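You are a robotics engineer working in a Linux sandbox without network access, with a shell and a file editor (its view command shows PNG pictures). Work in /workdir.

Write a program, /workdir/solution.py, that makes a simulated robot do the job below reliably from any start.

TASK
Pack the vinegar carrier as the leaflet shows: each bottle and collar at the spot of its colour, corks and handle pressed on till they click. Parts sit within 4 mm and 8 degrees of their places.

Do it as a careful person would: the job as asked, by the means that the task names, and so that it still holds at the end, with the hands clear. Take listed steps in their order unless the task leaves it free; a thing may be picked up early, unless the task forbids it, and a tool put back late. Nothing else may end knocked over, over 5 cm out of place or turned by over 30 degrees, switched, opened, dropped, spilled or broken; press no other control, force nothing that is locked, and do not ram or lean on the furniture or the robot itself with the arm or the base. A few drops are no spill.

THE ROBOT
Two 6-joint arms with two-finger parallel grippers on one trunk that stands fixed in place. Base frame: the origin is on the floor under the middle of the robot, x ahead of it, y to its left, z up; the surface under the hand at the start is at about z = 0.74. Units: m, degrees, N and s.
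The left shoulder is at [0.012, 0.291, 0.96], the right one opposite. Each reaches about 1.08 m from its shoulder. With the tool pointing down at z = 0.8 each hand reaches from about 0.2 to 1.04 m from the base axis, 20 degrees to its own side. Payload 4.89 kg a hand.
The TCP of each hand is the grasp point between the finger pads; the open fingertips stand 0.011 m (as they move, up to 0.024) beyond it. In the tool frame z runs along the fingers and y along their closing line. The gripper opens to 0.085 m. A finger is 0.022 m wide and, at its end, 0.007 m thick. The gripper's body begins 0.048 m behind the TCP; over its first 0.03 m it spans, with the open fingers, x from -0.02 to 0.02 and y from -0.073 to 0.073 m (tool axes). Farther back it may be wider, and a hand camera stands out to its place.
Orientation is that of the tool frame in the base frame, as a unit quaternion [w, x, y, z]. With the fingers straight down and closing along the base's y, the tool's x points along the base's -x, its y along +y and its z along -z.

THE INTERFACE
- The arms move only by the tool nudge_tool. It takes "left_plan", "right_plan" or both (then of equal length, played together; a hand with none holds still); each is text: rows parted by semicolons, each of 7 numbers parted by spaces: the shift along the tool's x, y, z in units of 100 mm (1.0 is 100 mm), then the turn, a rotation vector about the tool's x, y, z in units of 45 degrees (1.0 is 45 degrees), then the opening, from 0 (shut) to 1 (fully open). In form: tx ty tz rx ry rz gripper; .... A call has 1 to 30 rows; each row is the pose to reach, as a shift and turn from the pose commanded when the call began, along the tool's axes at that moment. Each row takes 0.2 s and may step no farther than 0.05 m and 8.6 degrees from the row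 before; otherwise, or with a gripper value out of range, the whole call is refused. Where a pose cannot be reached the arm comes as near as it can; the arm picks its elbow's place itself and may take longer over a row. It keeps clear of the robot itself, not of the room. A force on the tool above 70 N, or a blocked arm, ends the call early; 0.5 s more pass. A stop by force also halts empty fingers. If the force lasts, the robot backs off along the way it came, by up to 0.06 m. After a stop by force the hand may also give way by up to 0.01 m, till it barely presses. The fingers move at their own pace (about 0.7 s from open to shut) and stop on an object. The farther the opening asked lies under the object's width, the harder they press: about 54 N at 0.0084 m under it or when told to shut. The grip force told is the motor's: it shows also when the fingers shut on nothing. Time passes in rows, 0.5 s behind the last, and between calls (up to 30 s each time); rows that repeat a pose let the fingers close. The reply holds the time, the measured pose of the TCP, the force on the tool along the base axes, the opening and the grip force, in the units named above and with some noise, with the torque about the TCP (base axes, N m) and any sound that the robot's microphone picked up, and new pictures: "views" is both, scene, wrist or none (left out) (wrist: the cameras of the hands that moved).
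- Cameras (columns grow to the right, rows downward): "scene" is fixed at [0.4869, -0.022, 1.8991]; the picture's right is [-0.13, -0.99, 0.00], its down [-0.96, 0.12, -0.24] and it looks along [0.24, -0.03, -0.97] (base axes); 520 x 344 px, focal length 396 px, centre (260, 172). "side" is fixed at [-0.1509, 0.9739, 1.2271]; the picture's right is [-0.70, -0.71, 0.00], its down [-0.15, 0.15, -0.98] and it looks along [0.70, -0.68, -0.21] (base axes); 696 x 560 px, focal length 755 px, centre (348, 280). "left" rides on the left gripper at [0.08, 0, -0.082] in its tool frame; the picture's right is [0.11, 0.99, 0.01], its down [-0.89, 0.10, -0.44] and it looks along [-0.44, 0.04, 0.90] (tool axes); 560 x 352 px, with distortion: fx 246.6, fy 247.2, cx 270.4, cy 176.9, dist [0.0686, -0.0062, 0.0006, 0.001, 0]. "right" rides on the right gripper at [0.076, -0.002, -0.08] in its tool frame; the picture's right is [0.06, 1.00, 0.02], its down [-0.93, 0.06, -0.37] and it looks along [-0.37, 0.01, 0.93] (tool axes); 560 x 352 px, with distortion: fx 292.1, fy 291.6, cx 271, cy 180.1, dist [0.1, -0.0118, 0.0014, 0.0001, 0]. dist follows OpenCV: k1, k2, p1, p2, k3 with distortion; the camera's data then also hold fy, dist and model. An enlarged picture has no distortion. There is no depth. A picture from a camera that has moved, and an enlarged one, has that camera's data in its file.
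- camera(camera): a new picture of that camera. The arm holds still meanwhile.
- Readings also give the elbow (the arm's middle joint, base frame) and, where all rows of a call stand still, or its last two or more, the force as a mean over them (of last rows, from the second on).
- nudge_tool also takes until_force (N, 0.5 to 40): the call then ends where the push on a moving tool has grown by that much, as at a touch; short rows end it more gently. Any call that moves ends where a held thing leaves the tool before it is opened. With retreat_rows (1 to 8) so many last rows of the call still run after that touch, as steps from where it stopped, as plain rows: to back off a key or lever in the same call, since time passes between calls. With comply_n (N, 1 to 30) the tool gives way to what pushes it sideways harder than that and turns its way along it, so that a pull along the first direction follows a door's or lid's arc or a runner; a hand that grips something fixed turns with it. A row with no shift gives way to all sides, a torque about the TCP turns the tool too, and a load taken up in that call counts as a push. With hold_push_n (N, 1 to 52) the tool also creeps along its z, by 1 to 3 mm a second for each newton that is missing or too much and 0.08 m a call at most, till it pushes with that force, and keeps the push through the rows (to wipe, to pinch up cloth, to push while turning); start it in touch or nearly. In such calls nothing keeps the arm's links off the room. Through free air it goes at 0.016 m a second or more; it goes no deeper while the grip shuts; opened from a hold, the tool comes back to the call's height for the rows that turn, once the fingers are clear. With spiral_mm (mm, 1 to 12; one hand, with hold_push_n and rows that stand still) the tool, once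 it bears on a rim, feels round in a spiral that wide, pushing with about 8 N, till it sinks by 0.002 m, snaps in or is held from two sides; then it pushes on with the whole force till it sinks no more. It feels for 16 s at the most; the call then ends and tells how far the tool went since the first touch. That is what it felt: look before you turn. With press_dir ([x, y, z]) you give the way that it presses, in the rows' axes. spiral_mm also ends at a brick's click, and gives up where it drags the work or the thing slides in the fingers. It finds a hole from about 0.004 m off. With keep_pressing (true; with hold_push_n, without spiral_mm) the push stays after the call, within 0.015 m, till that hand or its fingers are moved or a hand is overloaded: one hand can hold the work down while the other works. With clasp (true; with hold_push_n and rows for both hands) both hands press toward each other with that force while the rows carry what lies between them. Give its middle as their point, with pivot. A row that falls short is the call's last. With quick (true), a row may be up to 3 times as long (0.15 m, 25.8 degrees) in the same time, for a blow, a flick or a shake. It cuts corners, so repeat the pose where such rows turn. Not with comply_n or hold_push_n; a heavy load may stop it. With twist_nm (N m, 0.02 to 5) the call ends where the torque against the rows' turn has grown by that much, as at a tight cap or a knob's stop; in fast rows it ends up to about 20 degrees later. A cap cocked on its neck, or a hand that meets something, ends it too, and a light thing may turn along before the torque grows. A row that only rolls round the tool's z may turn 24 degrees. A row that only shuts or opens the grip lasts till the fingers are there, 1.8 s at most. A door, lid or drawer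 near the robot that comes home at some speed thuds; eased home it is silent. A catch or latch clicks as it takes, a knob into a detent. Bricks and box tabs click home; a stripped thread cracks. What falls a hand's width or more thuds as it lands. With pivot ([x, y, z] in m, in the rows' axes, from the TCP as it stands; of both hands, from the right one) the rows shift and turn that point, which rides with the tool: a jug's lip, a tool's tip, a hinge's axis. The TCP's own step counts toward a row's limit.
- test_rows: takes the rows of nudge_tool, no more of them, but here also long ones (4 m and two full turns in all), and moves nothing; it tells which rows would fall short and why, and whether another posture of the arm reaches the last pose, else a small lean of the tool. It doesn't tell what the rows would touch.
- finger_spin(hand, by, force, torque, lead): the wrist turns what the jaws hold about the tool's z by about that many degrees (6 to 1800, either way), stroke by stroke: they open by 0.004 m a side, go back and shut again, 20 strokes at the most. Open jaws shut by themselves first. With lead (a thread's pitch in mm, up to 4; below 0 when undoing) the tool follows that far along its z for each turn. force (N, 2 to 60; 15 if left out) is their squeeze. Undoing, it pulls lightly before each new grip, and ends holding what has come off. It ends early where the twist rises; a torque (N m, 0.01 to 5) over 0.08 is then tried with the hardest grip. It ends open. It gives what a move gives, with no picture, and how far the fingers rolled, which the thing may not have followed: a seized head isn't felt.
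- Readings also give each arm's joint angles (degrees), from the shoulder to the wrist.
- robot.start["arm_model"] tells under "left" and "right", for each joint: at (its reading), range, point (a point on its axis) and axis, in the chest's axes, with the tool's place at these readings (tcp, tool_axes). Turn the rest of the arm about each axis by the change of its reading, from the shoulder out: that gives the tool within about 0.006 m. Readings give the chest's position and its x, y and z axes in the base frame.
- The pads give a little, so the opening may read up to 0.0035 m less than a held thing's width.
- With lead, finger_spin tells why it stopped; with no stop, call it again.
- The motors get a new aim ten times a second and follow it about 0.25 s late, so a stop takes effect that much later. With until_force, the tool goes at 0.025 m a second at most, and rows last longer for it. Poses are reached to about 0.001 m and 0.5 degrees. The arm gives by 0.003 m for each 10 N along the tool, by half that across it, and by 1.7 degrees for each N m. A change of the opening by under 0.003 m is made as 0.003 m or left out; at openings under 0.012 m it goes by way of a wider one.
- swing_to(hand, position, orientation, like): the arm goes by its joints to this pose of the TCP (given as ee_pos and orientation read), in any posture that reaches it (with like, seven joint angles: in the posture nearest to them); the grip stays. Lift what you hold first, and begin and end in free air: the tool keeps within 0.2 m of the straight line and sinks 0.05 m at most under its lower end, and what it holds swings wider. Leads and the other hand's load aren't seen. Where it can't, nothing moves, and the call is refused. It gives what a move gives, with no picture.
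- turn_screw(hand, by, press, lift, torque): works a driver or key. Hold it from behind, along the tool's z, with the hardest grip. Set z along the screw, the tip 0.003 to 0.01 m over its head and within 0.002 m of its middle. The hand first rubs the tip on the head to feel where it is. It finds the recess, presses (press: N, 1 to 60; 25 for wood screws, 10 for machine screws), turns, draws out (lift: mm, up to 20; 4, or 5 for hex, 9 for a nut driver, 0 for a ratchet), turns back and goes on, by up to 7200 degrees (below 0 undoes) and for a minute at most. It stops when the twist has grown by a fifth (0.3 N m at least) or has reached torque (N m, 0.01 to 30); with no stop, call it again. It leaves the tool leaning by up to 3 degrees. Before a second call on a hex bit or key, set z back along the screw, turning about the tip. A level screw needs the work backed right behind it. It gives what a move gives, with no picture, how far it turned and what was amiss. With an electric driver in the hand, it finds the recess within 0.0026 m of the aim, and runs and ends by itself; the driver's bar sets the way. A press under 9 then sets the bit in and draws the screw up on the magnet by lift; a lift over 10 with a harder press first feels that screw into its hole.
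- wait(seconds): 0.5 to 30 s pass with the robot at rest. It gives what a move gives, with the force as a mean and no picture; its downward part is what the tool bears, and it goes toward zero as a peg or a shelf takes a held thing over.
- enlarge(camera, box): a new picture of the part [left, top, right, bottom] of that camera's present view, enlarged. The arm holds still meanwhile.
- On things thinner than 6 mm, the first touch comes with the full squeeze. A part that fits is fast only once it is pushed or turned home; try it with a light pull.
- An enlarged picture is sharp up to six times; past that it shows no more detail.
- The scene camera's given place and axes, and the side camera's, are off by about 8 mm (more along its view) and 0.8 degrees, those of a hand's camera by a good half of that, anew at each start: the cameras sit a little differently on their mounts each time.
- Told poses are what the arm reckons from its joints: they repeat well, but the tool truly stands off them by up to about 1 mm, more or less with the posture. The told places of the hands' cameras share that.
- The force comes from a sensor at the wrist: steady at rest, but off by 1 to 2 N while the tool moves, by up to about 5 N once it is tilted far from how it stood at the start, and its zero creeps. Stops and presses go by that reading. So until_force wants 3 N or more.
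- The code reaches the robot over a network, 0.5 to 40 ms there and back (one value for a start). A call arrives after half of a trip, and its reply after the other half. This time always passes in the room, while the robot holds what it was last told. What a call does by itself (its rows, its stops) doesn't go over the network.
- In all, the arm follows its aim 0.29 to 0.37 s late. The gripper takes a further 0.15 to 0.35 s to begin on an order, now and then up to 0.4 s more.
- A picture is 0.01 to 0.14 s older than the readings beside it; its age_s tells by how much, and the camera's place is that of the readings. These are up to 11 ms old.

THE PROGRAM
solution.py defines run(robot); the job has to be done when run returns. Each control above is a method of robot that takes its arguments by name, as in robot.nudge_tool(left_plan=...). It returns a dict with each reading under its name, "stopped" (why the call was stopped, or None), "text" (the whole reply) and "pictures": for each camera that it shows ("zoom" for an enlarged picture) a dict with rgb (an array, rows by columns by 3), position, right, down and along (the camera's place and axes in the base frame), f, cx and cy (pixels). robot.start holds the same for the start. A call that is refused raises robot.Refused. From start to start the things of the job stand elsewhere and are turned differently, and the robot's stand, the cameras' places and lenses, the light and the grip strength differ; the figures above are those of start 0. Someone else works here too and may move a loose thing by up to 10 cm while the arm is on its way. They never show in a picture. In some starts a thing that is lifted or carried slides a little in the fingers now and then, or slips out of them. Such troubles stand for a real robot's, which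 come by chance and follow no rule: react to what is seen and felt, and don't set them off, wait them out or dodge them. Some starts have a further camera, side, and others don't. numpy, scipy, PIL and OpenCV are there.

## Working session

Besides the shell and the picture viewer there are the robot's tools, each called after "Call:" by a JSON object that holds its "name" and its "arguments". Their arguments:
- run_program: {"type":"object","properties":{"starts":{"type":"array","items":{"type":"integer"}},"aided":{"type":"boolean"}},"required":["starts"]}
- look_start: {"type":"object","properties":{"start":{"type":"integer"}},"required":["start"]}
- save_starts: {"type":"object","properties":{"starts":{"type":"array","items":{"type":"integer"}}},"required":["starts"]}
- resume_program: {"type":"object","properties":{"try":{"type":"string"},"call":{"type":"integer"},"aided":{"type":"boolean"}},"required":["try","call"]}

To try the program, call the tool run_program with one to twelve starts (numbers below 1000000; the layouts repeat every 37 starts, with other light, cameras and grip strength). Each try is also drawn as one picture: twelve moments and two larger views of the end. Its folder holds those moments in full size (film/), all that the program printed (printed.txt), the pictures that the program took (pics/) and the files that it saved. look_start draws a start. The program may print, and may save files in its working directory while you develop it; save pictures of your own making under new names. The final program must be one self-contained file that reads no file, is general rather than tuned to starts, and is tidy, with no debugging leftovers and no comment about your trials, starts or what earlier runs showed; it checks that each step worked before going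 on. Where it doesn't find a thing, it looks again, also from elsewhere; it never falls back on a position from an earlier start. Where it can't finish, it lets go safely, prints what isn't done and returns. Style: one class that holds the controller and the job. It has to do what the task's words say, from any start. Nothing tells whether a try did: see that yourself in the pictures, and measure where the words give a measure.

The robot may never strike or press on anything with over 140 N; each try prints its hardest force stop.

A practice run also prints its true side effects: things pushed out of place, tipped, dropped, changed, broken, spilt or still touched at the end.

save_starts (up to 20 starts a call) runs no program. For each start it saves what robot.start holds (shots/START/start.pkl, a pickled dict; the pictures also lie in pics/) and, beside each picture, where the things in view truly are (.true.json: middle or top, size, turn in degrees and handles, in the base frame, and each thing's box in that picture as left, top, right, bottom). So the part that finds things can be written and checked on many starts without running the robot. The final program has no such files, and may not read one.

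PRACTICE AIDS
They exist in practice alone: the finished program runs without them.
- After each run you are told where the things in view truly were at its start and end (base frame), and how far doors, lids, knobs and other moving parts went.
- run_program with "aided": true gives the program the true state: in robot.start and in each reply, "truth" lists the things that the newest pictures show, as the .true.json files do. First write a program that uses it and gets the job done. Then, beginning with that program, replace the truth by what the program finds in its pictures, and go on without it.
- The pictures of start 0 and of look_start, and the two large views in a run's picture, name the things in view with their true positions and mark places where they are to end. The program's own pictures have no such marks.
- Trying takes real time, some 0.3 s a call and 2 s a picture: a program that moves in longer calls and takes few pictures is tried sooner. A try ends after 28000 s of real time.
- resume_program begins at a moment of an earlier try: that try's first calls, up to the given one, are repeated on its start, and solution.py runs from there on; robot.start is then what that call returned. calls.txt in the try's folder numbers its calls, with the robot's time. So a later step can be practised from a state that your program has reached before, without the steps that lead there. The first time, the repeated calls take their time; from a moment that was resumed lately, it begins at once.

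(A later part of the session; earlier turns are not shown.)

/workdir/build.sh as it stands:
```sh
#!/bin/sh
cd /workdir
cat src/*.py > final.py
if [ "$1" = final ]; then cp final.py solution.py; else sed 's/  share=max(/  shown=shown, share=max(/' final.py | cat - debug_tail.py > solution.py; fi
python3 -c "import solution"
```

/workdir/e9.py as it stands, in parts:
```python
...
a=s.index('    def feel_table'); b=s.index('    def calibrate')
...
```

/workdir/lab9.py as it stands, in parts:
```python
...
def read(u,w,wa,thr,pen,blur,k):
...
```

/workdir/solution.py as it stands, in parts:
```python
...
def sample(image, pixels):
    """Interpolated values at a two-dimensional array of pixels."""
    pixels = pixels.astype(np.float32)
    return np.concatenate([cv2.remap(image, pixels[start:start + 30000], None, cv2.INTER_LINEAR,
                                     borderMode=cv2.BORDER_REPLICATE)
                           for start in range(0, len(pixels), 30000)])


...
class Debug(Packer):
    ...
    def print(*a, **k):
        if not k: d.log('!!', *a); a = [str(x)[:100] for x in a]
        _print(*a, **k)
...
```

Call:
{"name": "run_program", "arguments": {"starts": [925024,962025,37026,74027,111028,148029,185030,222031,259032,296034,333035,370036], "aided": true}}

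```text
start 925024: the program ran to its end; ended at 533 s after 386 calls; force stops 0; side effects: none; picture: runs/046_start925024/film.png
truly, at the start (base frame, m): bottle carrier middle [0.654, 0.113, 0.86], turned 3.0 degrees; raspberry vinegar bottle middle [0.641, 0.206, 0.834], turned -84.0 degrees; red neck collar middle [0.483, -0.263, 0.753], turned -44.0 degrees; tarragon vinegar bottle middle [0.577, 0.393, 0.834], turned 81.0 degrees; green neck collar middle [0.662, -0.045, 0.753], turned -9.0 degrees; honey vinegar bottle middle [0.87, 0.276, 0.834], turned -45.0 degrees; yellow neck collar middle [0.541, -0.061, 0.753], turned -12.0 degrees; cork stopper middle [0.816, 0.029, 0.76], turned -30.0 degrees; cork stopper middle [0.535, 0.175, 0.76], turned -84.0 degrees; cork stopper middle [0.54, -0.013, 0.76], turned 111.0 degrees; oak handle middle [0.787, -0.127, 0.753], turned -90.0 degrees; leaflet middle [0.962, -0.251, 0.886], turned -88.0 degrees
truly, at the end (base frame, m): bottle carrier middle [0.655, 0.113, 0.86], turned 3.0 degrees; raspberry vinegar bottle middle [0.591, 0.109, 0.843], turned 3.0 degrees; red neck collar middle [0.591, 0.109, 0.9], turned -45.0 degrees; tarragon vinegar bottle middle [0.656, 0.113, 0.843], turned 3.0 degrees; green neck collar middle [0.656, 0.113, 0.9], turned -26.0 degrees; honey vinegar bottle middle [0.72, 0.116, 0.843], turned 2.0 degrees; yellow neck collar middle [0.72, 0.116, 0.9], turned -99.0 degrees; cork stopper middle [0.591, 0.109, 0.93], turned -42.0 degrees; cork stopper middle [0.72, 0.116, 0.93], turned -61.0 degrees; cork stopper middle [0.656, 0.113, 0.93], turned 84.0 degrees; oak handle middle [0.655, 0.113, 0.966], turned -177.0 degrees
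The carrier is packed.
off 0.9/0 1.0/0 0.7/-1 1.4 1.4 1.3 0.9 1.0 0.7 0.0
calls 386 clock 532.6 cpu 42

start 962025: the program ran to its end; ended at 538 s after 387 calls; force stops 0; side effects: none; picture: runs/046_start962025/film.png
truly, at the start (base frame, m): bottle carrier middle [0.781, 0.121, 0.852], turned -177.0 degrees; raspberry vinegar bottle middle [0.802, 0.261, 0.825], turned -166.0 degrees; red neck collar middle [0.783, -0.224, 0.741], turned -22.0 degrees; tarragon vinegar bottle middle [0.728, 0.419, 0.825], turned 38.0 degrees; green neck collar middle [0.751, -0.307, 0.741], turned -115.0 degrees; honey vinegar bottle middle [0.564, 0.356, 0.825], turned -154.0 degrees; yellow neck collar middle [0.794, -0.059, 0.741], turned 131.0 degrees; cork stopper middle [1.015, 0.148, 0.748], turned 40.0 degrees; cork stopper middle [0.567, 0.119, 0.748], turned 111.0 degrees; cork stopper middle [0.646, 0.019, 0.748], turned -171.0 degrees; oak handle middle [0.871, -0.078, 0.741], turned 105.0 degrees
truly, at the end (base frame, m): bottle carrier middle [0.691, 0.121, 0.852], turned 133.0 degrees; raspberry vinegar bottle middle [0.736, 0.072, 0.834], turned 134.0 degrees; red neck collar middle [0.736, 0.072, 0.894], turned -72.0 degrees; tarragon vinegar bottle middle [0.693, 0.122, 0.834], turned 131.0 degrees; green neck collar middle [0.693, 0.122, 0.894], turned -165.0 degrees; honey vinegar bottle middle [0.646, 0.171, 0.834], turned 131.0 degrees; yellow neck collar middle [0.646, 0.171, 0.894], turned 68.0 degrees; cork stopper middle [0.646, 0.171, 0.925], turned -1.0 degrees; cork stopper middle [0.693, 0.122, 0.925], turned 58.0 degrees; cork stopper middle [0.736, 0.072, 0.925], turned 112.0 degrees; oak handle middle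 [0.691, 0.121, 0.963], turned 133.0 degrees
The carrier is packed.
off 0.6/1 2.2/-2 1.0/-2 0.9 2.3 1.2 0.5 2.2 1.0 0.8
calls 387 clock 538.1 cpu 40 carrier

start 37026: the program ran to its end; ended at 554 s after 389 calls; force stops 0; side effects: none; picture: runs/046_start37026/film.png
truly, at the start (base frame, m): bottle carrier middle [0.779, 0.166, 0.852], turned 169.0 degrees; raspberry vinegar bottle middle [0.743, 0.479, 0.826], turned 61.0 degrees; red neck collar middle [0.806, -0.189, 0.746], turned -94.0 degrees; tarragon vinegar bottle middle [0.638, 0.279, 0.826], turned -105.0 degrees; green neck collar middle [0.699, 0.061, 0.746], turned 166.0 degrees; honey vinegar bottle middle [0.789, 0.308, 0.826], turned -166.0 degrees; yellow neck collar middle [0.756, -0.209, 0.746], turned 157.0 degrees; cork stopper middle [0.468, -0.136, 0.752], turned 83.0 degrees; cork stopper middle [0.864, -0.214, 0.752], turned -91.0 degrees; cork stopper middle [0.573, 0.029, 0.752], turned 145.0 degrees; oak handle middle [0.842, -0.008, 0.746], turned -60.0 degrees
truly, at the end (base frame, m): bottle carrier middle [0.599, 0.151, 0.852], turned -179.0 degrees; raspberry vinegar bottle middle [0.663, 0.151, 0.835], turned 180.0 degrees; red neck collar middle [0.664, 0.151, 0.892], turned -99.0 degrees; tarragon vinegar bottle middle [0.599, 0.152, 0.835], turned -178.0 degrees; green neck collar middle [0.599, 0.152, 0.892], turned -69.0 degrees; honey vinegar bottle middle [0.535, 0.15, 0.835], turned 178.0 degrees; yellow neck collar middle [0.535, 0.15, 0.892], turned 152.0 degrees; cork stopper middle [0.535, 0.15, 0.921], turned 62.0 degrees; cork stopper middle [0.663, 0.151, 0.921], turned -96.0 degrees; cork stopper middle [0.599, 0.152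, 0.921], turned 115.0 degrees; oak handle middle [0.599, 0.151, 0.958], turned 0.0 degrees
The carrier is packed.
off 0.7/-1 1.0/1 0.4/-3 1.4 1.3 1.0 1.1 1.3 1.0 0.4
calls 389 clock 553.6 cpu 40 carrier

start 74027: the program ran to its end; ended at 544 s after 397 calls; force stops 0; side effects: none; picture: runs/046_start74027/film.png
truly, at the start (base frame, m): bottle carrier middle [0.671, 0.125, 0.847], turned -149.0 degrees; raspberry vinegar bottle middle [0.886, 0.331, 0.824], turned 76.0 degrees; red neck collar middle [0.788, -0.281, 0.75], turned -108.0 degrees; tarragon vinegar bottle middle [0.842, 0.153, 0.824], turned -134.0 degrees; green neck collar middle [0.627, -0.04, 0.75], turned 19.0 degrees; honey vinegar bottle middle [0.525, 0.071, 0.824], turned -128.0 degrees; yellow neck collar middle [0.699, -0.271, 0.75], turned -83.0 degrees; cork stopper middle [0.527, -0.124, 0.755], turned 78.0 degrees; cork stopper middle [0.83, 0.073, 0.755], turned -108.0 degrees; cork stopper middle [0.541, -0.057, 0.755], turned -139.0 degrees; oak handle middle [0.771, -0.144, 0.75], turned -103.0 degrees
truly, at the end (base frame, m): bottle carrier middle [0.687, 0.05, 0.847], turned -173.0 degrees; raspberry vinegar bottle middle [0.747, 0.058, 0.832], turned -174.0 degrees; red neck collar middle [0.747, 0.058, 0.885], turned -87.0 degrees; tarragon vinegar bottle middle [0.688, 0.051, 0.832], turned -173.0 degrees; green neck collar middle [0.688, 0.051, 0.885], turned -35.0 degrees; honey vinegar bottle middle [0.628, 0.042, 0.832], turned -173.0 degrees; yellow neck collar middle [0.628, 0.042, 0.885], turned -80.0 degrees; cork stopper middle [0.688, 0.051, 0.912], turned 65.0 degrees; cork stopper middle [0.628, 0.042, 0.912], turned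 35.0 degrees; cork stopper middle [0.747, 0.058, 0.912], turned -157.0 degrees; oak handle middle [0.687, 0.05, 0.945], turned -172.0 degrees
The carrier is packed.
off 1.6/-1 1.6/0 0.8/0 1.4 1.4 0.5 1.5 1.5 0.7 0.7
calls 397 clock 544.1 cpu 47 carrier

start 111028: the program ran to its end; ended at 611 s after 420 calls; force stops 0; side effects: none; picture: runs/046_start111028/film.png
truly, at the start (base frame, m): bottle carrier middle [0.688, 0.229, 0.843], turned -70.0 degrees; raspberry vinegar bottle middle [0.825, 0.431, 0.82], turned 54.0 degrees; red neck collar middle [0.712, -0.094, 0.747], turned -52.0 degrees; tarragon vinegar bottle middle [0.578, 0.439, 0.82], turned 45.0 degrees; green neck collar middle [0.533, -0.002, 0.747], turned -70.0 degrees; honey vinegar bottle middle [0.694, 0.508, 0.82], turned 32.0 degrees; yellow neck collar middle [0.673, 0.068, 0.747], turned 56.0 degrees; cork stopper middle [0.571, 0.283, 0.753], turned -126.0 degrees; cork stopper middle [0.514, 0.191, 0.753], turned 73.0 degrees; cork stopper middle [0.808, 0.126, 0.753], turned 41.0 degrees; oak handle middle [0.764, -0.05, 0.747], turned -95.0 degrees
truly, at the end (base frame, m): bottle carrier middle [0.599, 0.139, 0.843], turned -94.0 degrees; raspberry vinegar bottle middle [0.602, 0.196, 0.827], turned -94.0 degrees; red neck collar middle [0.602, 0.196, 0.879], turned 15.0 degrees; tarragon vinegar bottle middle [0.599, 0.139, 0.827], turned -94.0 degrees; green neck collar middle [0.599, 0.139, 0.879], turned 15.0 degrees; honey vinegar bottle middle [0.595, 0.081, 0.827], turned -94.0 degrees; yellow neck collar middle [0.595, 0.081, 0.879], turned 120.0 degrees; cork stopper middle [0.599, 0.139, 0.906], turned 76.0 degrees; cork stopper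 middle [0.602, 0.196, 0.906], turned 14.0 degrees; cork stopper middle [0.595, 0.081, 0.906], turned -43.0 degrees; oak handle middle [0.599, 0.139, 0.938], turned -94.0 degrees
Setback: the red collar has moved
The carrier is packed.
off 1.0/0 0.7/0 1.0/0 1.0 0.7 1.0 0.8 0.3 0.7 0.3
calls 420 clock 610.6 cpu 49 carrier

start 148029: the program ran to its end; ended at 550 s after 397 calls; force stops 0; side effects: none; picture: runs/046_start148029/film.png
truly, at the start (base frame, m): bottle carrier middle [0.677, 0.233, 0.833], turned -144.0 degrees; raspberry vinegar bottle middle [0.7, 0.402, 0.81], turned -56.0 degrees; red neck collar middle [0.67, -0.088, 0.738], turned 144.0 degrees; tarragon vinegar bottle middle [0.687, 0.611, 0.81], turned 42.0 degrees; green neck collar middle [0.722, -0.19, 0.738], turned 120.0 degrees; honey vinegar bottle middle [0.52, 0.319, 0.81], turned -54.0 degrees; yellow neck collar middle [0.719, 0.003, 0.738], turned 111.0 degrees; cork stopper middle [0.596, -0.232, 0.743], turned 87.0 degrees; cork stopper middle [0.535, 0.01, 0.743], turned 72.0 degrees; cork stopper middle [0.455, -0.083, 0.743], turned 43.0 degrees; oak handle middle [0.782, -0.028, 0.738], turned -97.0 degrees
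truly, at the end (base frame, m): bottle carrier middle [0.558, 0.173, 0.833], turned -144.0 degrees; raspberry vinegar bottle middle [0.605, 0.208, 0.817], turned -145.0 degrees; red neck collar middle [0.605, 0.208, 0.869], turned 173.0 degrees; tarragon vinegar bottle middle [0.558, 0.172, 0.817], turned -143.0 degrees; green neck collar middle [0.558, 0.172, 0.869], turned 146.0 degrees; honey vinegar bottle middle [0.511, 0.139, 0.817], turned -146.0 degrees; yellow neck collar middle [0.511, 0.138, 0.869], turned 166.0 degrees; cork stopper middle [0.511, 0.139, 0.895], turned 117.0 degrees; cork stopper middle [0.558, 0.172, 0.895], turned 137.0 degrees; cork stopper middle [0.605, 0.208, 0.895], turned 52.0 degrees; oak handle middle [0.558, 0.173, 0.928], turned -144.0 degrees
The carrier is packed.
off 1.7/-1 1.2/1 0.9/-2 1.6 1.2 1.6 T3 1.6 1.1 0.8 0.5
calls 397 clock 549.7 cpu 39 carrier

start 185030: the program ran to its end; ended at 573 s after 425 calls; force stops 0; side effects: none; picture: runs/046_start185030/film.png
truly, at the start (base frame, m): bottle carrier middle [0.647, 0.091, 0.844], turned 27.0 degrees; raspberry vinegar bottle middle [0.692, 0.436, 0.819], turned 160.0 degrees; red neck collar middle [0.856, -0.262, 0.739], turned 4.0 degrees; tarragon vinegar bottle middle [0.601, 0.241, 0.819], turned 100.0 degrees; green neck collar middle [0.628, -0.081, 0.739], turned 65.0 degrees; honey vinegar bottle middle [0.74, 0.28, 0.819], turned 21.0 degrees; yellow neck collar middle [0.782, -0.208, 0.739], turned -79.0 degrees; cork stopper middle [0.713, -0.072, 0.746], turned 19.0 degrees; cork stopper middle [0.709, -0.228, 0.746], turned 143.0 degrees; cork stopper middle [0.9, 0.072, 0.745], turned -174.0 degrees; oak handle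 middle [0.818, -0.034, 0.739], turned -80.0 degrees
truly, at the end (base frame, m): bottle carrier middle [0.647, 0.091, 0.844], turned 27.0 degrees; raspberry vinegar bottle middle [0.591, 0.061, 0.827], turned 28.0 degrees; red neck collar middle [0.591, 0.061, 0.884], turned 32.0 degrees; tarragon vinegar bottle middle [0.647, 0.09, 0.827], turned 26.0 degrees; green neck collar middle [0.647, 0.09, 0.884], turned 104.0 degrees; honey vinegar bottle middle [0.703, 0.119, 0.827], turned 27.0 degrees; yellow neck collar middle [0.703, 0.119, 0.884], turned -59.0 degrees; cork stopper middle [0.647, 0.09, 0.913], turned 3.0 degrees; cork stopper middle [0.703, 0.119, 0.913], turned -163.0 degrees; cork stopper middle [0.591, 0.061, 0.913], turned -138.0 degrees; oak handle middle [0.647, 0.091, 0.948], turned -153.0 degrees
Setback: stopped in row 5 (left hand): the held thing left the tool; the commanded pose is now the m
The carrier is packed.
off 1.5/1 1.0/-1 0.6/0 1.5 1.0 0.6 1.5 1.0 0.7 0.2
calls 425 clock 573.0 cpu 52

start 222031: the program ran to its end; ended at 678 s after 481 calls; force stops 0; side effects: none; picture: runs/046_start222031/film.png
truly, at the start (base frame, m): bottle carrier middle [0.742, 0.208, 0.849], turned 107.0 degrees; raspberry vinegar bottle middle [0.584, 0.44, 0.824], turned 176.0 degrees; red neck collar middle [0.688, -0.038, 0.745], turned -80.0 degrees; tarragon vinegar bottle middle [0.532, 0.374, 0.824], turned -135.0 degrees; green neck collar middle [0.756, -0.068, 0.745], turned -130.0 degrees; honey vinegar bottle middle [0.81, 0.421, 0.824], turned -82.0 degrees; yellow neck collar middle [0.66, -0.212, 0.745], turned -170.0 degrees; cork stopper middle [0.903, 0.201, 0.751], turned -20.0 degrees; cork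 stopper middle [0.57, -0.133, 0.751], turned -98.0 degrees; cork stopper middle [0.532, 0.138, 0.751], turned 170.0 degrees; oak handle middle [0.876, 0.015, 0.745], turned -84.0 degrees
truly, at the end (base frame, m): bottle carrier middle [0.638, 0.163, 0.849], turned 119.0 degrees; raspberry vinegar bottle middle [0.668, 0.108, 0.833], turned 119.0 degrees; red neck collar middle [0.668, 0.108, 0.889], turned 41.0 degrees; tarragon vinegar bottle middle [0.637, 0.163, 0.833], turned 120.0 degrees; green neck collar middle [0.637, 0.163, 0.889], turned -26.0 degrees; honey vinegar bottle middle [0.608, 0.218, 0.833], turned 120.0 degrees; yellow neck collar middle [0.608, 0.218, 0.889], turned -56.0 degrees; cork stopper middle [0.608, 0.218, 0.918], turned -25.0 degrees; cork stopper middle [0.668, 0.108, 0.918], turned 7.0 degrees; cork stopper middle [0.637, 0.163, 0.918], turned 125.0 degrees; oak handle middle [0.638, 0.163, 0.953], turned -61.0 degrees
Setback: stopped in row 5 (left hand): the held thing left the tool; the commanded pose is now the m
Setback: stopped in row 7 (left hand): the held thing left the tool; the commanded pose is now the m
The carrier is packed.
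off 0.9/0 1.2/1 0.9/1 0.6 1.0 0.6 0.8 1.1 0.8 0.6
calls 481 clock 677.8 cpu 63 carrier cork cork

start 259032: the program ran to its end; ended at 571 s after 419 calls; force stops 0; side effects: none; picture: runs/046_start259032/film.png
truly, at the start (base frame, m): bottle carrier middle [0.749, 0.148, 0.852], turned -117.0 degrees; raspberry vinegar bottle middle [0.768, 0.569, 0.829], turned 44.0 degrees; red neck collar middle [0.937, -0.141, 0.755], turned 30.0 degrees; tarragon vinegar bottle middle [0.806, 0.367, 0.829], turned -76.0 degrees; green neck collar middle [0.871, -0.004, 0.755], turned 140.0 degrees; honey vinegar bottle middle [0.708, 0.418, 0.829], turned -25.0 degrees; yellow neck collar middle [0.784, -0.017, 0.755], turned -112.0 degrees; cork stopper middle [0.873, -0.156, 0.761], turned -143.0 degrees; cork stopper middle [0.891, 0.134, 0.761], turned -115.0 degrees; cork stopper middle [0.774, -0.189, 0.761], turned -178.0 degrees; oak handle middle [0.954, -0.001, 0.755], turned -81.0 degrees
truly, at the end (base frame, m): bottle carrier middle [0.645, 0.087, 0.852], turned -117.0 degrees; raspberry vinegar bottle middle [0.673, 0.139, 0.837], turned -117.0 degrees; red neck collar middle [0.673, 0.139, 0.89], turned 58.0 degrees; tarragon vinegar bottle middle [0.646, 0.087, 0.837], turned -118.0 degrees; green neck collar middle [0.646, 0.087, 0.89], turned 179.0 degrees; honey vinegar bottle middle [0.618, 0.035, 0.837], turned -118.0 degrees; yellow neck collar middle [0.618, 0.035, 0.89], turned -54.0 degrees; cork stopper middle [0.646, 0.087, 0.916], turned -90.0 degrees; cork stopper middle [0.673, 0.139, 0.916], turned -39.0 degrees; cork stopper middle [0.618, 0.035, 0.916], turned -121.0 degrees; oak handle middle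 [0.645, 0.087, 0.95], turned -117.0 degrees
Setback: stopped in row 7 (left hand): the held thing left the tool; the commanded pose is now the m
The carrier is packed.
off 1.1/0 1.2/-1 0.7/-1 1.0 1.1 0.6 0.9 1.0 0.2 1.3
calls 419 clock 570.6 cpu 45 carrier handle

start 296034: the program ran to its end; ended at 573 s after 410 calls; force stops 0; side effects: none; picture: runs/046_start296034/film.png
truly, at the start (base frame, m): bottle carrier middle [0.7, 0.036, 0.86], turned 177.0 degrees; raspberry vinegar bottle middle [0.854, 0.268, 0.834], turned -166.0 degrees; red neck collar middle [0.749, -0.2, 0.752], turned 110.0 degrees; tarragon vinegar bottle middle [0.621, 0.312, 0.834], turned 170.0 degrees; green neck collar middle [0.84, -0.29, 0.752], turned 35.0 degrees; honey vinegar bottle middle [0.832, 0.417, 0.834], turned -111.0 degrees; yellow neck collar middle [0.602, -0.041, 0.752], turned 11.0 degrees; cork stopper middle [0.516, -0.053, 0.759], turned 69.0 degrees; cork stopper middle [0.656, -0.332, 0.759], turned 44.0 degrees; cork stopper middle [0.516, -0.222, 0.759], turned 31.0 degrees; oak handle middle [0.884, -0.117, 0.752], turned 90.0 degrees
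truly, at the end (base frame, m): bottle carrier middle [0.7, 0.037, 0.86], turned 177.0 degrees; raspberry vinegar bottle middle [0.766, 0.035, 0.843], turned 177.0 degrees; red neck collar middle [0.766, 0.035, 0.901], turned 106.0 degrees; tarragon vinegar bottle middle [0.7, 0.037, 0.843], turned 176.0 degrees; green neck collar middle [0.7, 0.037, 0.901], turned 30.0 degrees; honey vinegar bottle middle [0.635, 0.041, 0.843], turned 177.0 degrees; yellow neck collar middle [0.634, 0.041, 0.901], turned 143.0 degrees; cork stopper middle [0.766, 0.035, 0.931], turned 41.0 degrees; cork stopper middle [0.635, 0.041, 0.931], turned 42.0 degrees; cork stopper middle [0.7, 0.037, 0.931], turned 18.0 degrees; oak handle middle [0.7, 0.037, 0.968], turned -3.0 degrees
Setback: stopped in row 5 (left hand): the held thing left the tool; the commanded pose is now the m
Setback: stopped in row 7 (left hand): the held thing left the tool; the commanded pose is now the m
The carrier is packed.
off 1.2/0 0.3/-1 1.2/0 1.3 0.5 1.6 1.2 0.0 1.2 0.8
calls 410 clock 572.8 cpu 57

start 333035: the program ran to its end; ended at 527 s after 386 calls; force stops 0; side effects: none; picture: runs/046_start333035/film.png
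truly, at the start (base frame, m): bottle carrier middle [0.647, 0.026, 0.851], turned 43.0 degrees; raspberry vinegar bottle middle [0.77, 0.305, 0.825], turned 164.0 degrees; red neck collar middle [0.691, -0.211, 0.742], turned 21.0 degrees; tarragon vinegar bottle middle [0.649, 0.262, 0.825], turned -14.0 degrees; green neck collar middle [0.666, -0.141, 0.742], turned -92.0 degrees; honey vinegar bottle middle [0.484, 0.248, 0.825], turned 143.0 degrees; yellow neck collar middle [0.642, -0.347, 0.742], turned -118.0 degrees; cork stopper middle [0.779, -0.348, 0.748], turned 60.0 degrees; cork stopper middle [0.53, -0.243, 0.748], turned -126.0 degrees; cork stopper middle [0.558, -0.096, 0.748], turned 8.0 degrees; oak handle middle [0.784, -0.163, 0.742], turned 101.0 degrees
truly, at the end (base frame, m): bottle carrier middle [0.648, 0.026, 0.851], turned 43.0 degrees; raspberry vinegar bottle middle [0.6, -0.019, 0.833], turned 40.0 degrees; red neck collar middle [0.601, -0.019, 0.893], turned 59.0 degrees; tarragon vinegar bottle middle [0.65, 0.026, 0.833], turned 43.0 degrees; green neck collar middle [0.65, 0.026, 0.893], turned -50.0 degrees; honey vinegar bottle middle [0.697, 0.07, 0.833], turned 41.0 degrees; yellow neck collar middle [0.697, 0.071, 0.893], turned -70.0 degrees; cork stopper middle [0.6, -0.019, 0.923], turned 107.0 degrees; cork stopper middle [0.65, 0.026, 0.923], turned -88.0 degrees; cork stopper middle [0.697, 0.07, 0.923], turned 36.0 degrees; oak handle middle [0.648, 0.026, 0.96], turned -138.0 degrees
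Setback: the cork has moved
The carrier is packed.
off 0.8/-3 2.1/0 0.9/-2 1.5 2.0 0.7 0.7 2.0 0.8 0.7
calls 386 clock 526.7 cpu 49

start 370036: the program ran to its end; ended at 560 s after 417 calls; force stops 0; side effects: none; picture: runs/046_start370036/film.png
truly, at the start (base frame, m): bottle carrier middle [0.726, 0.109, 0.861], turned -168.0 degrees; raspberry vinegar bottle middle [0.86, 0.201, 0.835], turned -149.0 degrees; red neck collar middle [0.673, -0.355, 0.752], turned 167.0 degrees; tarragon vinegar bottle middle [0.755, 0.212, 0.835], turned 94.0 degrees; green neck collar middle [0.819, -0.273, 0.752], turned -118.0 degrees; honey vinegar bottle middle [0.7, 0.4, 0.835], turned 27.0 degrees; yellow neck collar middle [0.76, -0.072, 0.752], turned 150.0 degrees; cork stopper middle [0.856, -0.398, 0.759], turned -2.0 degrees; cork stopper middle [0.749, -0.014, 0.759], turned 4.0 degrees; cork stopper middle [0.886, -0.285, 0.759], turned -52.0 degrees; oak handle middle [0.871, -0.08, 0.752], turned -119.0 degrees
truly, at the end (base frame, m): bottle carrier middle [0.636, 0.063, 0.861], turned -168.0 degrees; raspberry vinegar bottle middle [0.701, 0.077, 0.843], turned -170.0 degrees; red neck collar middle [0.701, 0.077, 0.903], turned -173.0 degrees; tarragon vinegar bottle middle [0.636, 0.065, 0.843], turned -169.0 degrees; green neck collar middle [0.636, 0.065, 0.903], turned -105.0 degrees; honey vinegar bottle middle [0.57, 0.05, 0.843], turned -166.0 degrees; yellow neck collar middle [0.57, 0.05, 0.903], turned -177.0 degrees; cork stopper middle [0.701, 0.077, 0.932], turned 19.0 degrees; cork stopper middle [0.636, 0.065, 0.932], turned -51.0 degrees; cork stopper middle [0.57, 0.05, 0.932], turned -41.0 degrees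; oak handle middle [0.636, 0.063, 0.97], turned -168.0 degrees
Setback: the yellow collar has moved
The carrier is packed.
off 1.1/-2 2.1/-1 1.5/2 1.0 2.0 1.5 1.2 2.1 1.6 0.7
calls 417 clock 559.7 cpu 50 carrier
```

```bash
cd /workdir && ./build.sh final && cp solution.py v/solution_047.py && wc -l solution.py && awk 'length>120' solution.py; grep -n "truth\|open(\|pickle\|imwrite\|^class " solution.py; python3 - <<'E'
import ast,re,collections,os
src=open('solution.py').read(); tree=ast.parse(src)
loads=collections.Counter(n.id if isinstance(n,ast.Name) else n.attr for n in ast.walk(tree) if isinstance(n,(ast.Name,ast.Attribute)) and isinstance(n.ctx,ast.Load))
defs=[n.name for n in ast.walk(tree) if isinstance(n,ast.FunctionDef)]+[n.id for n in ast.walk(tree) if isinstance(n,ast.Name) and isinstance(n.ctx,ast.Store)]+[n.attr for n in ast.walk(tree) if isinstance(n,ast.Attribute) and isinstance(n.ctx,ast.Store)]+[a.asname or a.name for n in ast.walk(tree) if isinstance(n,(ast.Import,ast.ImportFrom)) for a in n.names]
print('unused',sorted({d for d in defs if not loads[d]}))
used={int(d.split('start')[1]) for d in os.listdir('runs') if '_start' in d}|{int(d) for d in os.listdir('shots')}
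import random; random.seed(7); L=[33,20]+random.sample([i for i in range(37) if i not in(33,20)],10)
S=[37*random.randrange(100,27000)+l for l in L]; print(S,L,set(S)&used)
E
```

```text
1843 solution.py
869:class Packer:
unused ['_', '__init__']
[74033, 618919, 264016, 49145, 107918, 529436, 510676, 88420, 295499, 113696, 671783, 518388] [33, 20, 21, 9, 26, 3, 2, 27, 17, 32, 11, 18] set()
```

Call:
{"name": "run_program", "arguments": {"starts": [74033,618919,264016,49145,107918,529436,510676,88420,295499,113696,671783,518388]}}

```text
start 74033: the program ran to its end; ended at 673 s after 454 calls; force stops 0; side effects: none; picture: runs/047_start74033/film.png
truly, at the start (base frame, m): bottle carrier middle [0.827, 0.033, 0.848], turned -99.0 degrees; raspberry vinegar bottle middle [0.959, 0.405, 0.823], turned 65.0 degrees; red neck collar middle [0.647, -0.254, 0.743], turned -86.0 degrees; tarragon vinegar bottle middle [1.046, 0.058, 0.823], turned -125.0 degrees; green neck collar middle [0.814, -0.165, 0.743], turned -132.0 degrees; honey vinegar bottle middle [0.799, 0.232, 0.823], turned -162.0 degrees; yellow neck collar middle [0.8, -0.322, 0.743], turned 78.0 degrees; cork stopper middle [0.954, 0.038, 0.749], turned -178.0 degrees; cork stopper middle [0.89, -0.051, 0.749], turned 25.0 degrees; cork stopper middle [0.733, -0.083, 0.749], turned 60.0 degrees; oak handle middle [0.9, -0.236, 0.743], turned 105.0 degrees
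truly, at the end (base frame, m): bottle carrier middle [0.662, 0.079, 0.848], turned -99.0 degrees; raspberry vinegar bottle middle [0.673, 0.142, 0.831], turned -97.0 degrees; red neck collar middle [0.673, 0.142, 0.888], turned -11.0 degrees; tarragon vinegar bottle middle [0.663, 0.078, 0.831], turned -100.0 degrees; green neck collar middle [0.663, 0.078, 0.888], turned -58.0 degrees; honey vinegar bottle middle [0.652, 0.015, 0.831], turned -99.0 degrees; yellow neck collar middle [0.652, 0.015, 0.888], turned -178.0 degrees; cork stopper middle [0.663, 0.078, 0.917], turned 97.0 degrees; cork stopper middle [0.652, 0.015, 0.917], turned 90.0 degrees; cork stopper middle [0.673, 0.142, 0.917], turned 86.0 degrees; oak handle middle [0.662, 0.079, 0.953], turned -99.0 degrees
The carrier is packed.

start 618919: the program ran to its end; ended at 606 s after 461 calls; force stops 0; side effects: none; picture: runs/047_start618919/film.png
truly, at the start (base frame, m): bottle carrier middle [0.867, -0.016, 0.857], turned -173.0 degrees; raspberry vinegar bottle middle [0.77, 0.167, 0.832], turned 162.0 degrees; red neck collar middle [0.758, -0.324, 0.753], turned 172.0 degrees; tarragon vinegar bottle middle [1.008, 0.029, 0.832], turned -99.0 degrees; green neck collar middle [0.796, -0.454, 0.753], turned -128.0 degrees; honey vinegar bottle middle [0.869, 0.239, 0.832], turned -129.0 degrees; yellow neck collar middle [0.726, -0.175, 0.753], turned 141.0 degrees; cork stopper middle [0.922, -0.383, 0.759], turned 35.0 degrees; cork stopper middle [0.681, -0.422, 0.759], turned -70.0 degrees; cork stopper middle [0.919, -0.196, 0.759], turned -66.0 degrees; oak handle middle [0.848, -0.253, 0.753], turned -108.0 degrees
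truly, at the end (base frame, m): bottle carrier middle [0.717, -0.001, 0.857], turned -174.0 degrees; raspberry vinegar bottle middle [0.779, 0.005, 0.84], turned -175.0 degrees; red neck collar middle [0.779, 0.005, 0.897], turned -179.0 degrees; tarragon vinegar bottle middle [0.717, -0.002, 0.84], turned -174.0 degrees; green neck collar middle [0.717, -0.002, 0.897], turned -106.0 degrees; honey vinegar bottle middle [0.655, -0.008, 0.84], turned -174.0 degrees; yellow neck collar middle [0.655, -0.008, 0.897], turned 137.0 degrees; cork stopper middle [0.717, -0.002, 0.926], turned 46.0 degrees; cork stopper middle [0.655, -0.008, 0.926], turned -58.0 degrees; cork stopper middle [0.779, 0.005, 0.926], turned -44.0 degrees; oak handle middle [0.717, -0.001, 0.961], turned 7.0 degrees
Setback: stopped in row 4 (right hand): the held thing left the tool; the commanded pose is now the measured one
Setback: stopped in row 13 (right hand): the held thing left the tool; the commanded pose is now the measured one
The carrier is packed.

start 264016: the program ran to its end; ended at 594 s after 429 calls; force stops 0; side effects: none; picture: runs/047_start264016/film.png
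truly, at the start (base frame, m): bottle carrier middle [0.693, 0.155, 0.849], turned -84.0 degrees; raspberry vinegar bottle middle [0.537, 0.226, 0.826], turned 107.0 degrees; red neck collar middle [0.704, -0.027, 0.751], turned -127.0 degrees; tarragon vinegar bottle middle [0.859, 0.373, 0.826], turned 60.0 degrees; green neck collar middle [0.703, -0.144, 0.751], turned -163.0 degrees; honey vinegar bottle middle [0.708, 0.512, 0.826], turned 11.0 degrees; yellow neck collar middle [0.747, -0.052, 0.751], turned 3.0 degrees; cork stopper middle [0.462, -0.146, 0.756], turned -112.0 degrees; cork stopper middle [0.572, 0.094, 0.756], turned -78.0 degrees; cork stopper middle [0.719, -0.241, 0.756], turned 23.0 degrees; oak handle middle [0.825, -0.07, 0.751], turned -94.0 degrees
truly, at the end (base frame, m): bottle carrier middle [0.679, 0.125, 0.849], turned -60.0 degrees; raspberry vinegar bottle middle [0.65, 0.178, 0.833], turned -59.0 degrees; red neck collar middle [0.65, 0.178, 0.887], turned 42.0 degrees; tarragon vinegar bottle middle [0.679, 0.125, 0.833], turned -60.0 degrees; green neck collar middle [0.679, 0.124, 0.887], turned -45.0 degrees; honey vinegar bottle middle [0.708, 0.073, 0.833], turned -61.0 degrees; yellow neck collar middle [0.708, 0.073, 0.887], turned -65.0 degrees; cork stopper middle [0.65, 0.178, 0.915], turned -12.0 degrees; cork stopper middle [0.708, 0.073, 0.915], turned -118.0 degrees; cork stopper middle [0.679, 0.125, 0.915], turned 138.0 degrees; oak handle middle [0.679, 0.125, 0.948], turned -60.0 degrees
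The carrier is packed.

start 49145: the program ran to its end; ended at 578 s after 415 calls; force stops 0; side effects: none; picture: runs/047_start49145/film.png
truly, at the start (base frame, m): bottle carrier middle [0.88, 0.01, 0.842], turned -118.0 degrees; raspberry vinegar bottle middle [0.993, 0.149, 0.819], turned -11.0 degrees; red neck collar middle [0.697, -0.343, 0.743], turned -79.0 degrees; tarragon vinegar bottle middle [0.752, 0.169, 0.819], turned 145.0 degrees; green neck collar middle [0.802, -0.287, 0.743], turned -45.0 degrees; honey vinegar bottle middle [0.854, 0.275, 0.819], turned 22.0 degrees; yellow neck collar middle [0.821, -0.169, 0.743], turned -176.0 degrees; cork stopper middle [0.76, -0.07, 0.749], turned 147.0 degrees; cork stopper middle [0.661, 0.096, 0.749], turned 21.0 degrees; cork stopper middle [0.601, -0.101, 0.749], turned 5.0 degrees; oak handle middle [0.916, -0.329, 0.743], turned -59.0 degrees
truly, at the end (base frame, m): bottle carrier middle [0.715, -0.005, 0.842], turned -130.0 degrees; raspberry vinegar bottle middle [0.753, 0.041, 0.826], turned -131.0 degrees; red neck collar middle [0.753, 0.041, 0.881], turned -50.0 degrees; tarragon vinegar bottle middle [0.716, -0.005, 0.826], turned -131.0 degrees; green neck collar middle [0.716, -0.005, 0.881], turned 7.0 degrees; honey vinegar bottle middle [0.676, -0.051, 0.826], turned -130.0 degrees; yellow neck collar middle [0.676, -0.051, 0.881], turned -138.0 degrees; cork stopper middle [0.753, 0.041, 0.908], turned 75.0 degrees; cork stopper middle [0.676, -0.051, 0.908], turned 86.0 degrees; cork stopper middle [0.716, -0.005, 0.908], turned 161.0 degrees; oak handle middle [0.715, -0.005, 0.942], turned 50.0 degrees
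The carrier is packed.

start 107918: the program ran to its end; ended at 584 s after 419 calls; force stops 0; side effects: none; picture: runs/047_start107918/film.png
truly, at the start (base frame, m): bottle carrier middle [0.779, 0.166, 0.852], turned 169.0 degrees; raspberry vinegar bottle middle [0.743, 0.479, 0.826], turned 61.0 degrees; red neck collar middle [0.806, -0.189, 0.746], turned -94.0 degrees; tarragon vinegar bottle middle [0.638, 0.279, 0.826], turned -105.0 degrees; green neck collar middle [0.699, 0.061, 0.746], turned 166.0 degrees; honey vinegar bottle middle [0.789, 0.308, 0.826], turned -166.0 degrees; yellow neck collar middle [0.756, -0.209, 0.746], turned 157.0 degrees; cork stopper middle [0.468, -0.136, 0.752], turned 83.0 degrees; cork stopper middle [0.864, -0.214, 0.752], turned -91.0 degrees; cork stopper middle [0.573, 0.029, 0.752], turned 145.0 degrees; oak handle middle [0.842, -0.008, 0.746], turned -60.0 degrees
truly, at the end (base frame, m): bottle carrier middle [0.599, 0.152, 0.852], turned -179.0 degrees; raspberry vinegar bottle middle [0.663, 0.153, 0.835], turned -179.0 degrees; red neck collar middle [0.662, 0.153, 0.892], turned -103.0 degrees; tarragon vinegar bottle middle [0.598, 0.152, 0.835], turned -179.0 degrees; green neck collar middle [0.598, 0.152, 0.892], turned -70.0 degrees; honey vinegar bottle middle [0.535, 0.152, 0.835], turned 180.0 degrees; yellow neck collar middle [0.535, 0.152, 0.892], turned -169.0 degrees; cork stopper middle [0.598, 0.152, 0.921], turned 63.0 degrees; cork stopper middle [0.663, 0.153, 0.921], turned -96.0 degrees; cork stopper middle [0.535, 0.152, 0.921], turned 115.0 degrees; oak handle middle [0.599, 0.152, 0.958], turned 1.0 degrees
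Setback: the yellow collar has moved
The carrier is packed.

start 529436: the program ran to its end; ended at 512 s after 392 calls; force stops 0; side effects: none; picture: runs/047_start529436/film.png
truly, at the start (base frame, m): bottle carrier middle [0.57, 0.102, 0.861], turned 22.0 degrees; raspberry vinegar bottle middle [0.617, 0.21, 0.835], turned 108.0 degrees; red neck collar middle [0.721, -0.181, 0.753], turned 23.0 degrees; tarragon vinegar bottle middle [0.691, 0.456, 0.835], turned -41.0 degrees; green neck collar middle [0.728, -0.106, 0.753], turned 10.0 degrees; honey vinegar bottle middle [0.774, 0.161, 0.835], turned -32.0 degrees; yellow neck collar middle [0.616, -0.34, 0.753], turned -177.0 degrees; cork stopper middle [0.672, -0.094, 0.759], turned -129.0 degrees; cork stopper middle [0.522, -0.218, 0.759], turned -178.0 degrees; cork stopper middle [0.677, -0.021, 0.759], turned 160.0 degrees; oak handle middle [0.817, -0.123, 0.753], turned -107.0 degrees
truly, at the end (base frame, m): bottle carrier middle [0.57, 0.102, 0.861], turned 22.0 degrees; raspberry vinegar bottle middle [0.509, 0.078, 0.844], turned 23.0 degrees; red neck collar middle [0.509, 0.078, 0.903], turned 36.0 degrees; tarragon vinegar bottle middle [0.572, 0.102, 0.844], turned 21.0 degrees; green neck collar middle [0.572, 0.102, 0.903], turned 23.0 degrees; honey vinegar bottle middle [0.632, 0.127, 0.844], turned 23.0 degrees; yellow neck collar middle [0.632, 0.127, 0.903], turned -149.0 degrees; cork stopper middle [0.632, 0.127, 0.933], turned -121.0 degrees; cork stopper middle [0.509, 0.078, 0.933], turned -166.0 degrees; cork stopper middle [0.572, 0.102, 0.933], turned 157.0 degrees; oak handle middle [0.57, 0.102, 0.97], turned -157.0 degrees
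The carrier is packed.

start 510676: the program ran to its end; ended at 522 s after 400 calls; force stops 0; side effects: none; picture: runs/047_start510676/film.png
truly, at the start (base frame, m): bottle carrier middle [0.689, 0.092, 0.856], turned -99.0 degrees; raspberry vinegar bottle middle [0.592, 0.341, 0.832], turned -102.0 degrees; red neck collar middle [0.625, -0.306, 0.755], turned 7.0 degrees; tarragon vinegar bottle middle [0.737, 0.269, 0.832], turned 120.0 degrees; green neck collar middle [0.62, -0.241, 0.755], turned -23.0 degrees; honey vinegar bottle middle [0.521, 0.17, 0.832], turned -89.0 degrees; yellow neck collar middle [0.704, -0.108, 0.755], turned -82.0 degrees; cork stopper middle [0.459, -0.32, 0.761], turned -7.0 degrees; cork stopper middle [0.612, -0.38, 0.761], turned -146.0 degrees; cork stopper middle [0.67, -0.229, 0.761], turned 143.0 degrees; oak handle middle [0.767, -0.213, 0.755], turned -87.0 degrees
truly, at the end (base frame, m): bottle carrier middle [0.675, 0.077, 0.856], turned -99.0 degrees; raspberry vinegar bottle middle [0.685, 0.137, 0.839], turned -100.0 degrees; red neck collar middle [0.685, 0.137, 0.894], turned 130.0 degrees; tarragon vinegar bottle middle [0.676, 0.077, 0.839], turned -99.0 degrees; green neck collar middle [0.676, 0.076, 0.894], turned 65.0 degrees; honey vinegar bottle middle [0.666, 0.017, 0.839], turned -100.0 degrees; yellow neck collar middle [0.666, 0.017, 0.894], turned 13.0 degrees; cork stopper middle [0.676, 0.077, 0.922], turned 78.0 degrees; cork stopper middle [0.666, 0.017, 0.922], turned -56.0 degrees; cork stopper middle [0.685, 0.137, 0.922], turned -142.0 degrees; oak handle middle [0.675, 0.077, 0.956], turned -99.0 degrees
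The carrier is packed.

start 88420: the program ran to its end; ended at 535 s after 392 calls; force stops 0; side effects: none; picture: runs/047_start88420/film.png
truly, at the start (base frame, m): bottle carrier middle [0.671, 0.125, 0.847], turned -149.0 degrees; raspberry vinegar bottle middle [0.886, 0.331, 0.824], turned 76.0 degrees; red neck collar middle [0.788, -0.281, 0.75], turned -108.0 degrees; tarragon vinegar bottle middle [0.842, 0.153, 0.824], turned -134.0 degrees; green neck collar middle [0.627, -0.04, 0.75], turned 19.0 degrees; honey vinegar bottle middle [0.525, 0.071, 0.824], turned -128.0 degrees; yellow neck collar middle [0.699, -0.271, 0.75], turned -83.0 degrees; cork stopper middle [0.527, -0.124, 0.755], turned 78.0 degrees; cork stopper middle [0.83, 0.073, 0.755], turned -108.0 degrees; cork stopper middle [0.541, -0.057, 0.755], turned -139.0 degrees; oak handle middle [0.771, -0.144, 0.75], turned -103.0 degrees; leaflet middle [0.991, -0.188, 0.883], turned -92.0 degrees
truly, at the end (base frame, m): bottle carrier middle [0.643, 0.066, 0.847], turned -137.0 degrees; raspberry vinegar bottle middle [0.687, 0.108, 0.832], turned -137.0 degrees; red neck collar middle [0.687, 0.108, 0.885], turned -59.0 degrees; tarragon vinegar bottle middle [0.643, 0.065, 0.832], turned -137.0 degrees; green neck collar middle [0.643, 0.065, 0.885], turned -73.0 degrees; honey vinegar bottle middle [0.599, 0.026, 0.832], turned -135.0 degrees; yellow neck collar middle [0.599, 0.026, 0.885], turned -44.0 degrees; cork stopper middle [0.687, 0.108, 0.912], turned 102.0 degrees; cork stopper middle [0.599, 0.026, 0.912], turned -70.0 degrees; cork stopper middle [0.643, 0.065, 0.912], turned -101.0 degrees; oak handle middle [0.643, 0.066,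 0.945], turned -137.0 degrees
The carrier is packed.

start 295499: the program ran to its end; ended at 552 s after 389 calls; force stops 0; side effects: none; picture: runs/047_start295499/film.png
truly, at the start (base frame, m): bottle carrier middle [0.62, 0.042, 0.851], turned 14.0 degrees; raspberry vinegar bottle middle [0.766, 0.263, 0.826], turned 179.0 degrees; red neck collar middle [0.67, -0.313, 0.748], turned 57.0 degrees; tarragon vinegar bottle middle [0.718, 0.425, 0.826], turned -30.0 degrees; green neck collar middle [0.819, -0.148, 0.748], turned -103.0 degrees; honey vinegar bottle middle [0.638, 0.232, 0.826], turned 75.0 degrees; yellow neck collar middle [0.779, -0.205, 0.748], turned -44.0 degrees; cork stopper middle [0.781, 0.026, 0.754], turned 154.0 degrees; cork stopper middle [0.744, -0.374, 0.754], turned 41.0 degrees; cork stopper middle [0.521, -0.137, 0.754], turned 29.0 degrees; oak handle middle [0.893, -0.06, 0.748], turned 79.0 degrees
truly, at the end (base frame, m): bottle carrier middle [0.621, 0.042, 0.851], turned 14.0 degrees; raspberry vinegar bottle middle [0.561, 0.028, 0.834], turned 14.0 degrees; red neck collar middle [0.561, 0.028, 0.89], turned 77.0 degrees; tarragon vinegar bottle middle [0.621, 0.042, 0.834], turned 18.0 degrees; green neck collar middle [0.621, 0.042, 0.89], turned -98.0 degrees; honey vinegar bottle middle [0.681, 0.059, 0.834], turned 15.0 degrees; yellow neck collar middle [0.681, 0.059, 0.89], turned -30.0 degrees; cork stopper middle [0.681, 0.059, 0.919], turned 144.0 degrees; cork stopper middle [0.561, 0.028, 0.919], turned 59.0 degrees; cork stopper middle [0.621, 0.042, 0.919], turned 29.0 degrees; oak handle middle [0.621, 0.042, 0.954], turned 14.0 degrees
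The carrier is packed.

start 113696: the program ran to its end; ended at 571 s after 410 calls; force stops 0; side effects: none; picture: runs/047_start113696/film.png
truly, at the start (base frame, m): bottle carrier middle [0.749, 0.148, 0.852], turned -117.0 degrees; raspberry vinegar bottle middle [0.768, 0.569, 0.829], turned 44.0 degrees; red neck collar middle [0.937, -0.141, 0.755], turned 30.0 degrees; tarragon vinegar bottle middle [0.806, 0.367, 0.829], turned -76.0 degrees; green neck collar middle [0.871, -0.004, 0.755], turned 140.0 degrees; honey vinegar bottle middle [0.708, 0.418, 0.829], turned -25.0 degrees; yellow neck collar middle [0.784, -0.017, 0.755], turned -112.0 degrees; cork stopper middle [0.873, -0.156, 0.761], turned -143.0 degrees; cork stopper middle [0.891, 0.134, 0.761], turned -115.0 degrees; cork stopper middle [0.774, -0.189, 0.761], turned -178.0 degrees; oak handle middle [0.954, -0.001, 0.755], turned -81.0 degrees
truly, at the end (base frame, m): bottle carrier middle [0.645, 0.088, 0.852], turned -117.0 degrees; raspberry vinegar bottle middle [0.672, 0.139, 0.837], turned -117.0 degrees; red neck collar middle [0.672, 0.139, 0.89], turned 66.0 degrees; tarragon vinegar bottle middle [0.646, 0.087, 0.837], turned -117.0 degrees; green neck collar middle [0.646, 0.088, 0.89], turned -174.0 degrees; honey vinegar bottle middle [0.619, 0.035, 0.837], turned -118.0 degrees; cork stopper middle [0.646, 0.087, 0.916], turned -89.0 degrees; cork stopper middle [0.672, 0.139, 0.916], turned -40.0 degrees; cork stopper middle [0.619, 0.035, 0.916], turned -120.0 degrees; oak handle middle [0.645, 0.088, 0.95], turned 63.0 degrees
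The carrier is packed.

start 671783: the program ran to its end; ended at 550 s after 402 calls; force stops 0; side effects: none; picture: runs/047_start671783/film.png
truly, at the start (base frame, m): bottle carrier middle [0.888, 0.035, 0.84], turned -23.0 degrees; raspberry vinegar bottle middle [0.891, 0.444, 0.817], turned -41.0 degrees; red neck collar middle [0.843, -0.169, 0.743], turned 130.0 degrees; tarragon vinegar bottle middle [0.858, 0.305, 0.817], turned 114.0 degrees; green neck collar middle [0.807, -0.301, 0.743], turned -159.0 degrees; honey vinegar bottle middle [0.715, 0.246, 0.817], turned 119.0 degrees; yellow neck collar middle [0.841, -0.088, 0.743], turned -54.0 degrees; cork stopper middle [0.971, -0.303, 0.749], turned -30.0 degrees; cork stopper middle [0.7, 0.064, 0.749], turned 63.0 degrees; cork stopper middle [0.66, -0.128, 0.749], turned -126.0 degrees; oak handle middle [0.926, -0.179, 0.743], turned 82.0 degrees
truly, at the end (base frame, m): bottle carrier middle [0.618, -0.009, 0.84], turned -23.0 degrees; raspberry vinegar bottle middle [0.565, 0.014, 0.824], turned -24.0 degrees; red neck collar middle [0.565, 0.014, 0.877], turned 100.0 degrees; tarragon vinegar bottle middle [0.619, -0.008, 0.824], turned -24.0 degrees; green neck collar middle [0.62, -0.009, 0.877], turned 177.0 degrees; honey vinegar bottle middle [0.673, -0.032, 0.824], turned -23.0 degrees; yellow neck collar middle [0.673, -0.032, 0.877], turned -92.0 degrees; cork stopper middle [0.673, -0.032, 0.904], turned -53.0 degrees; cork stopper middle [0.619, -0.008, 0.904], turned 110.0 degrees; cork stopper middle [0.565, 0.014, 0.904], turned -174.0 degrees; oak handle middle [0.618, -0.009, 0.937], turned -23.0 degrees
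The carrier is packed.

start 518388: the program ran to its end; ended at 591 s after 423 calls; force stops 0; side effects: none; picture: runs/047_start518388/film.png
truly, at the start (base frame, m): bottle carrier middle [0.801, 0.036, 0.85], turned 121.0 degrees; raspberry vinegar bottle middle [0.949, 0.281, 0.825], turned -144.0 degrees; red neck collar middle [0.857, -0.175, 0.745], turned -161.0 degrees; tarragon vinegar bottle middle [0.932, 0.193, 0.825], turned 79.0 degrees; green neck collar middle [0.831, -0.378, 0.745], turned -11.0 degrees; honey vinegar bottle middle [0.774, 0.219, 0.825], turned -57.0 degrees; yellow neck collar middle [0.67, -0.364, 0.745], turned -85.0 degrees; cork stopper middle [0.771, -0.117, 0.751], turned -90.0 degrees; cork stopper middle [0.986, -0.242, 0.751], turned 115.0 degrees; cork stopper middle [0.633, -0.152, 0.751], turned -134.0 degrees; oak handle middle [0.92, -0.246, 0.745], turned -96.0 degrees
truly, at the end (base frame, m): bottle carrier middle [0.726, 0.067, 0.85], turned 133.0 degrees; raspberry vinegar bottle middle [0.77, 0.02, 0.833], turned 133.0 degrees; red neck collar middle [0.77, 0.02, 0.891], turned 144.0 degrees; tarragon vinegar bottle middle [0.727, 0.067, 0.833], turned 132.0 degrees; green neck collar middle [0.727, 0.067, 0.891], turned -52.0 degrees; honey vinegar bottle middle [0.682, 0.114, 0.833], turned 132.0 degrees; yellow neck collar middle [0.682, 0.114, 0.891], turned -119.0 degrees; cork stopper middle [0.682, 0.114, 0.92], turned 159.0 degrees; cork stopper middle [0.77, 0.02, 0.92], turned 64.0 degrees; cork stopper middle [0.727, 0.067, 0.92], turned 164.0 degrees; oak handle middle [0.726, 0.067, 0.956], turned 133.0 degrees
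The carrier is packed.
```

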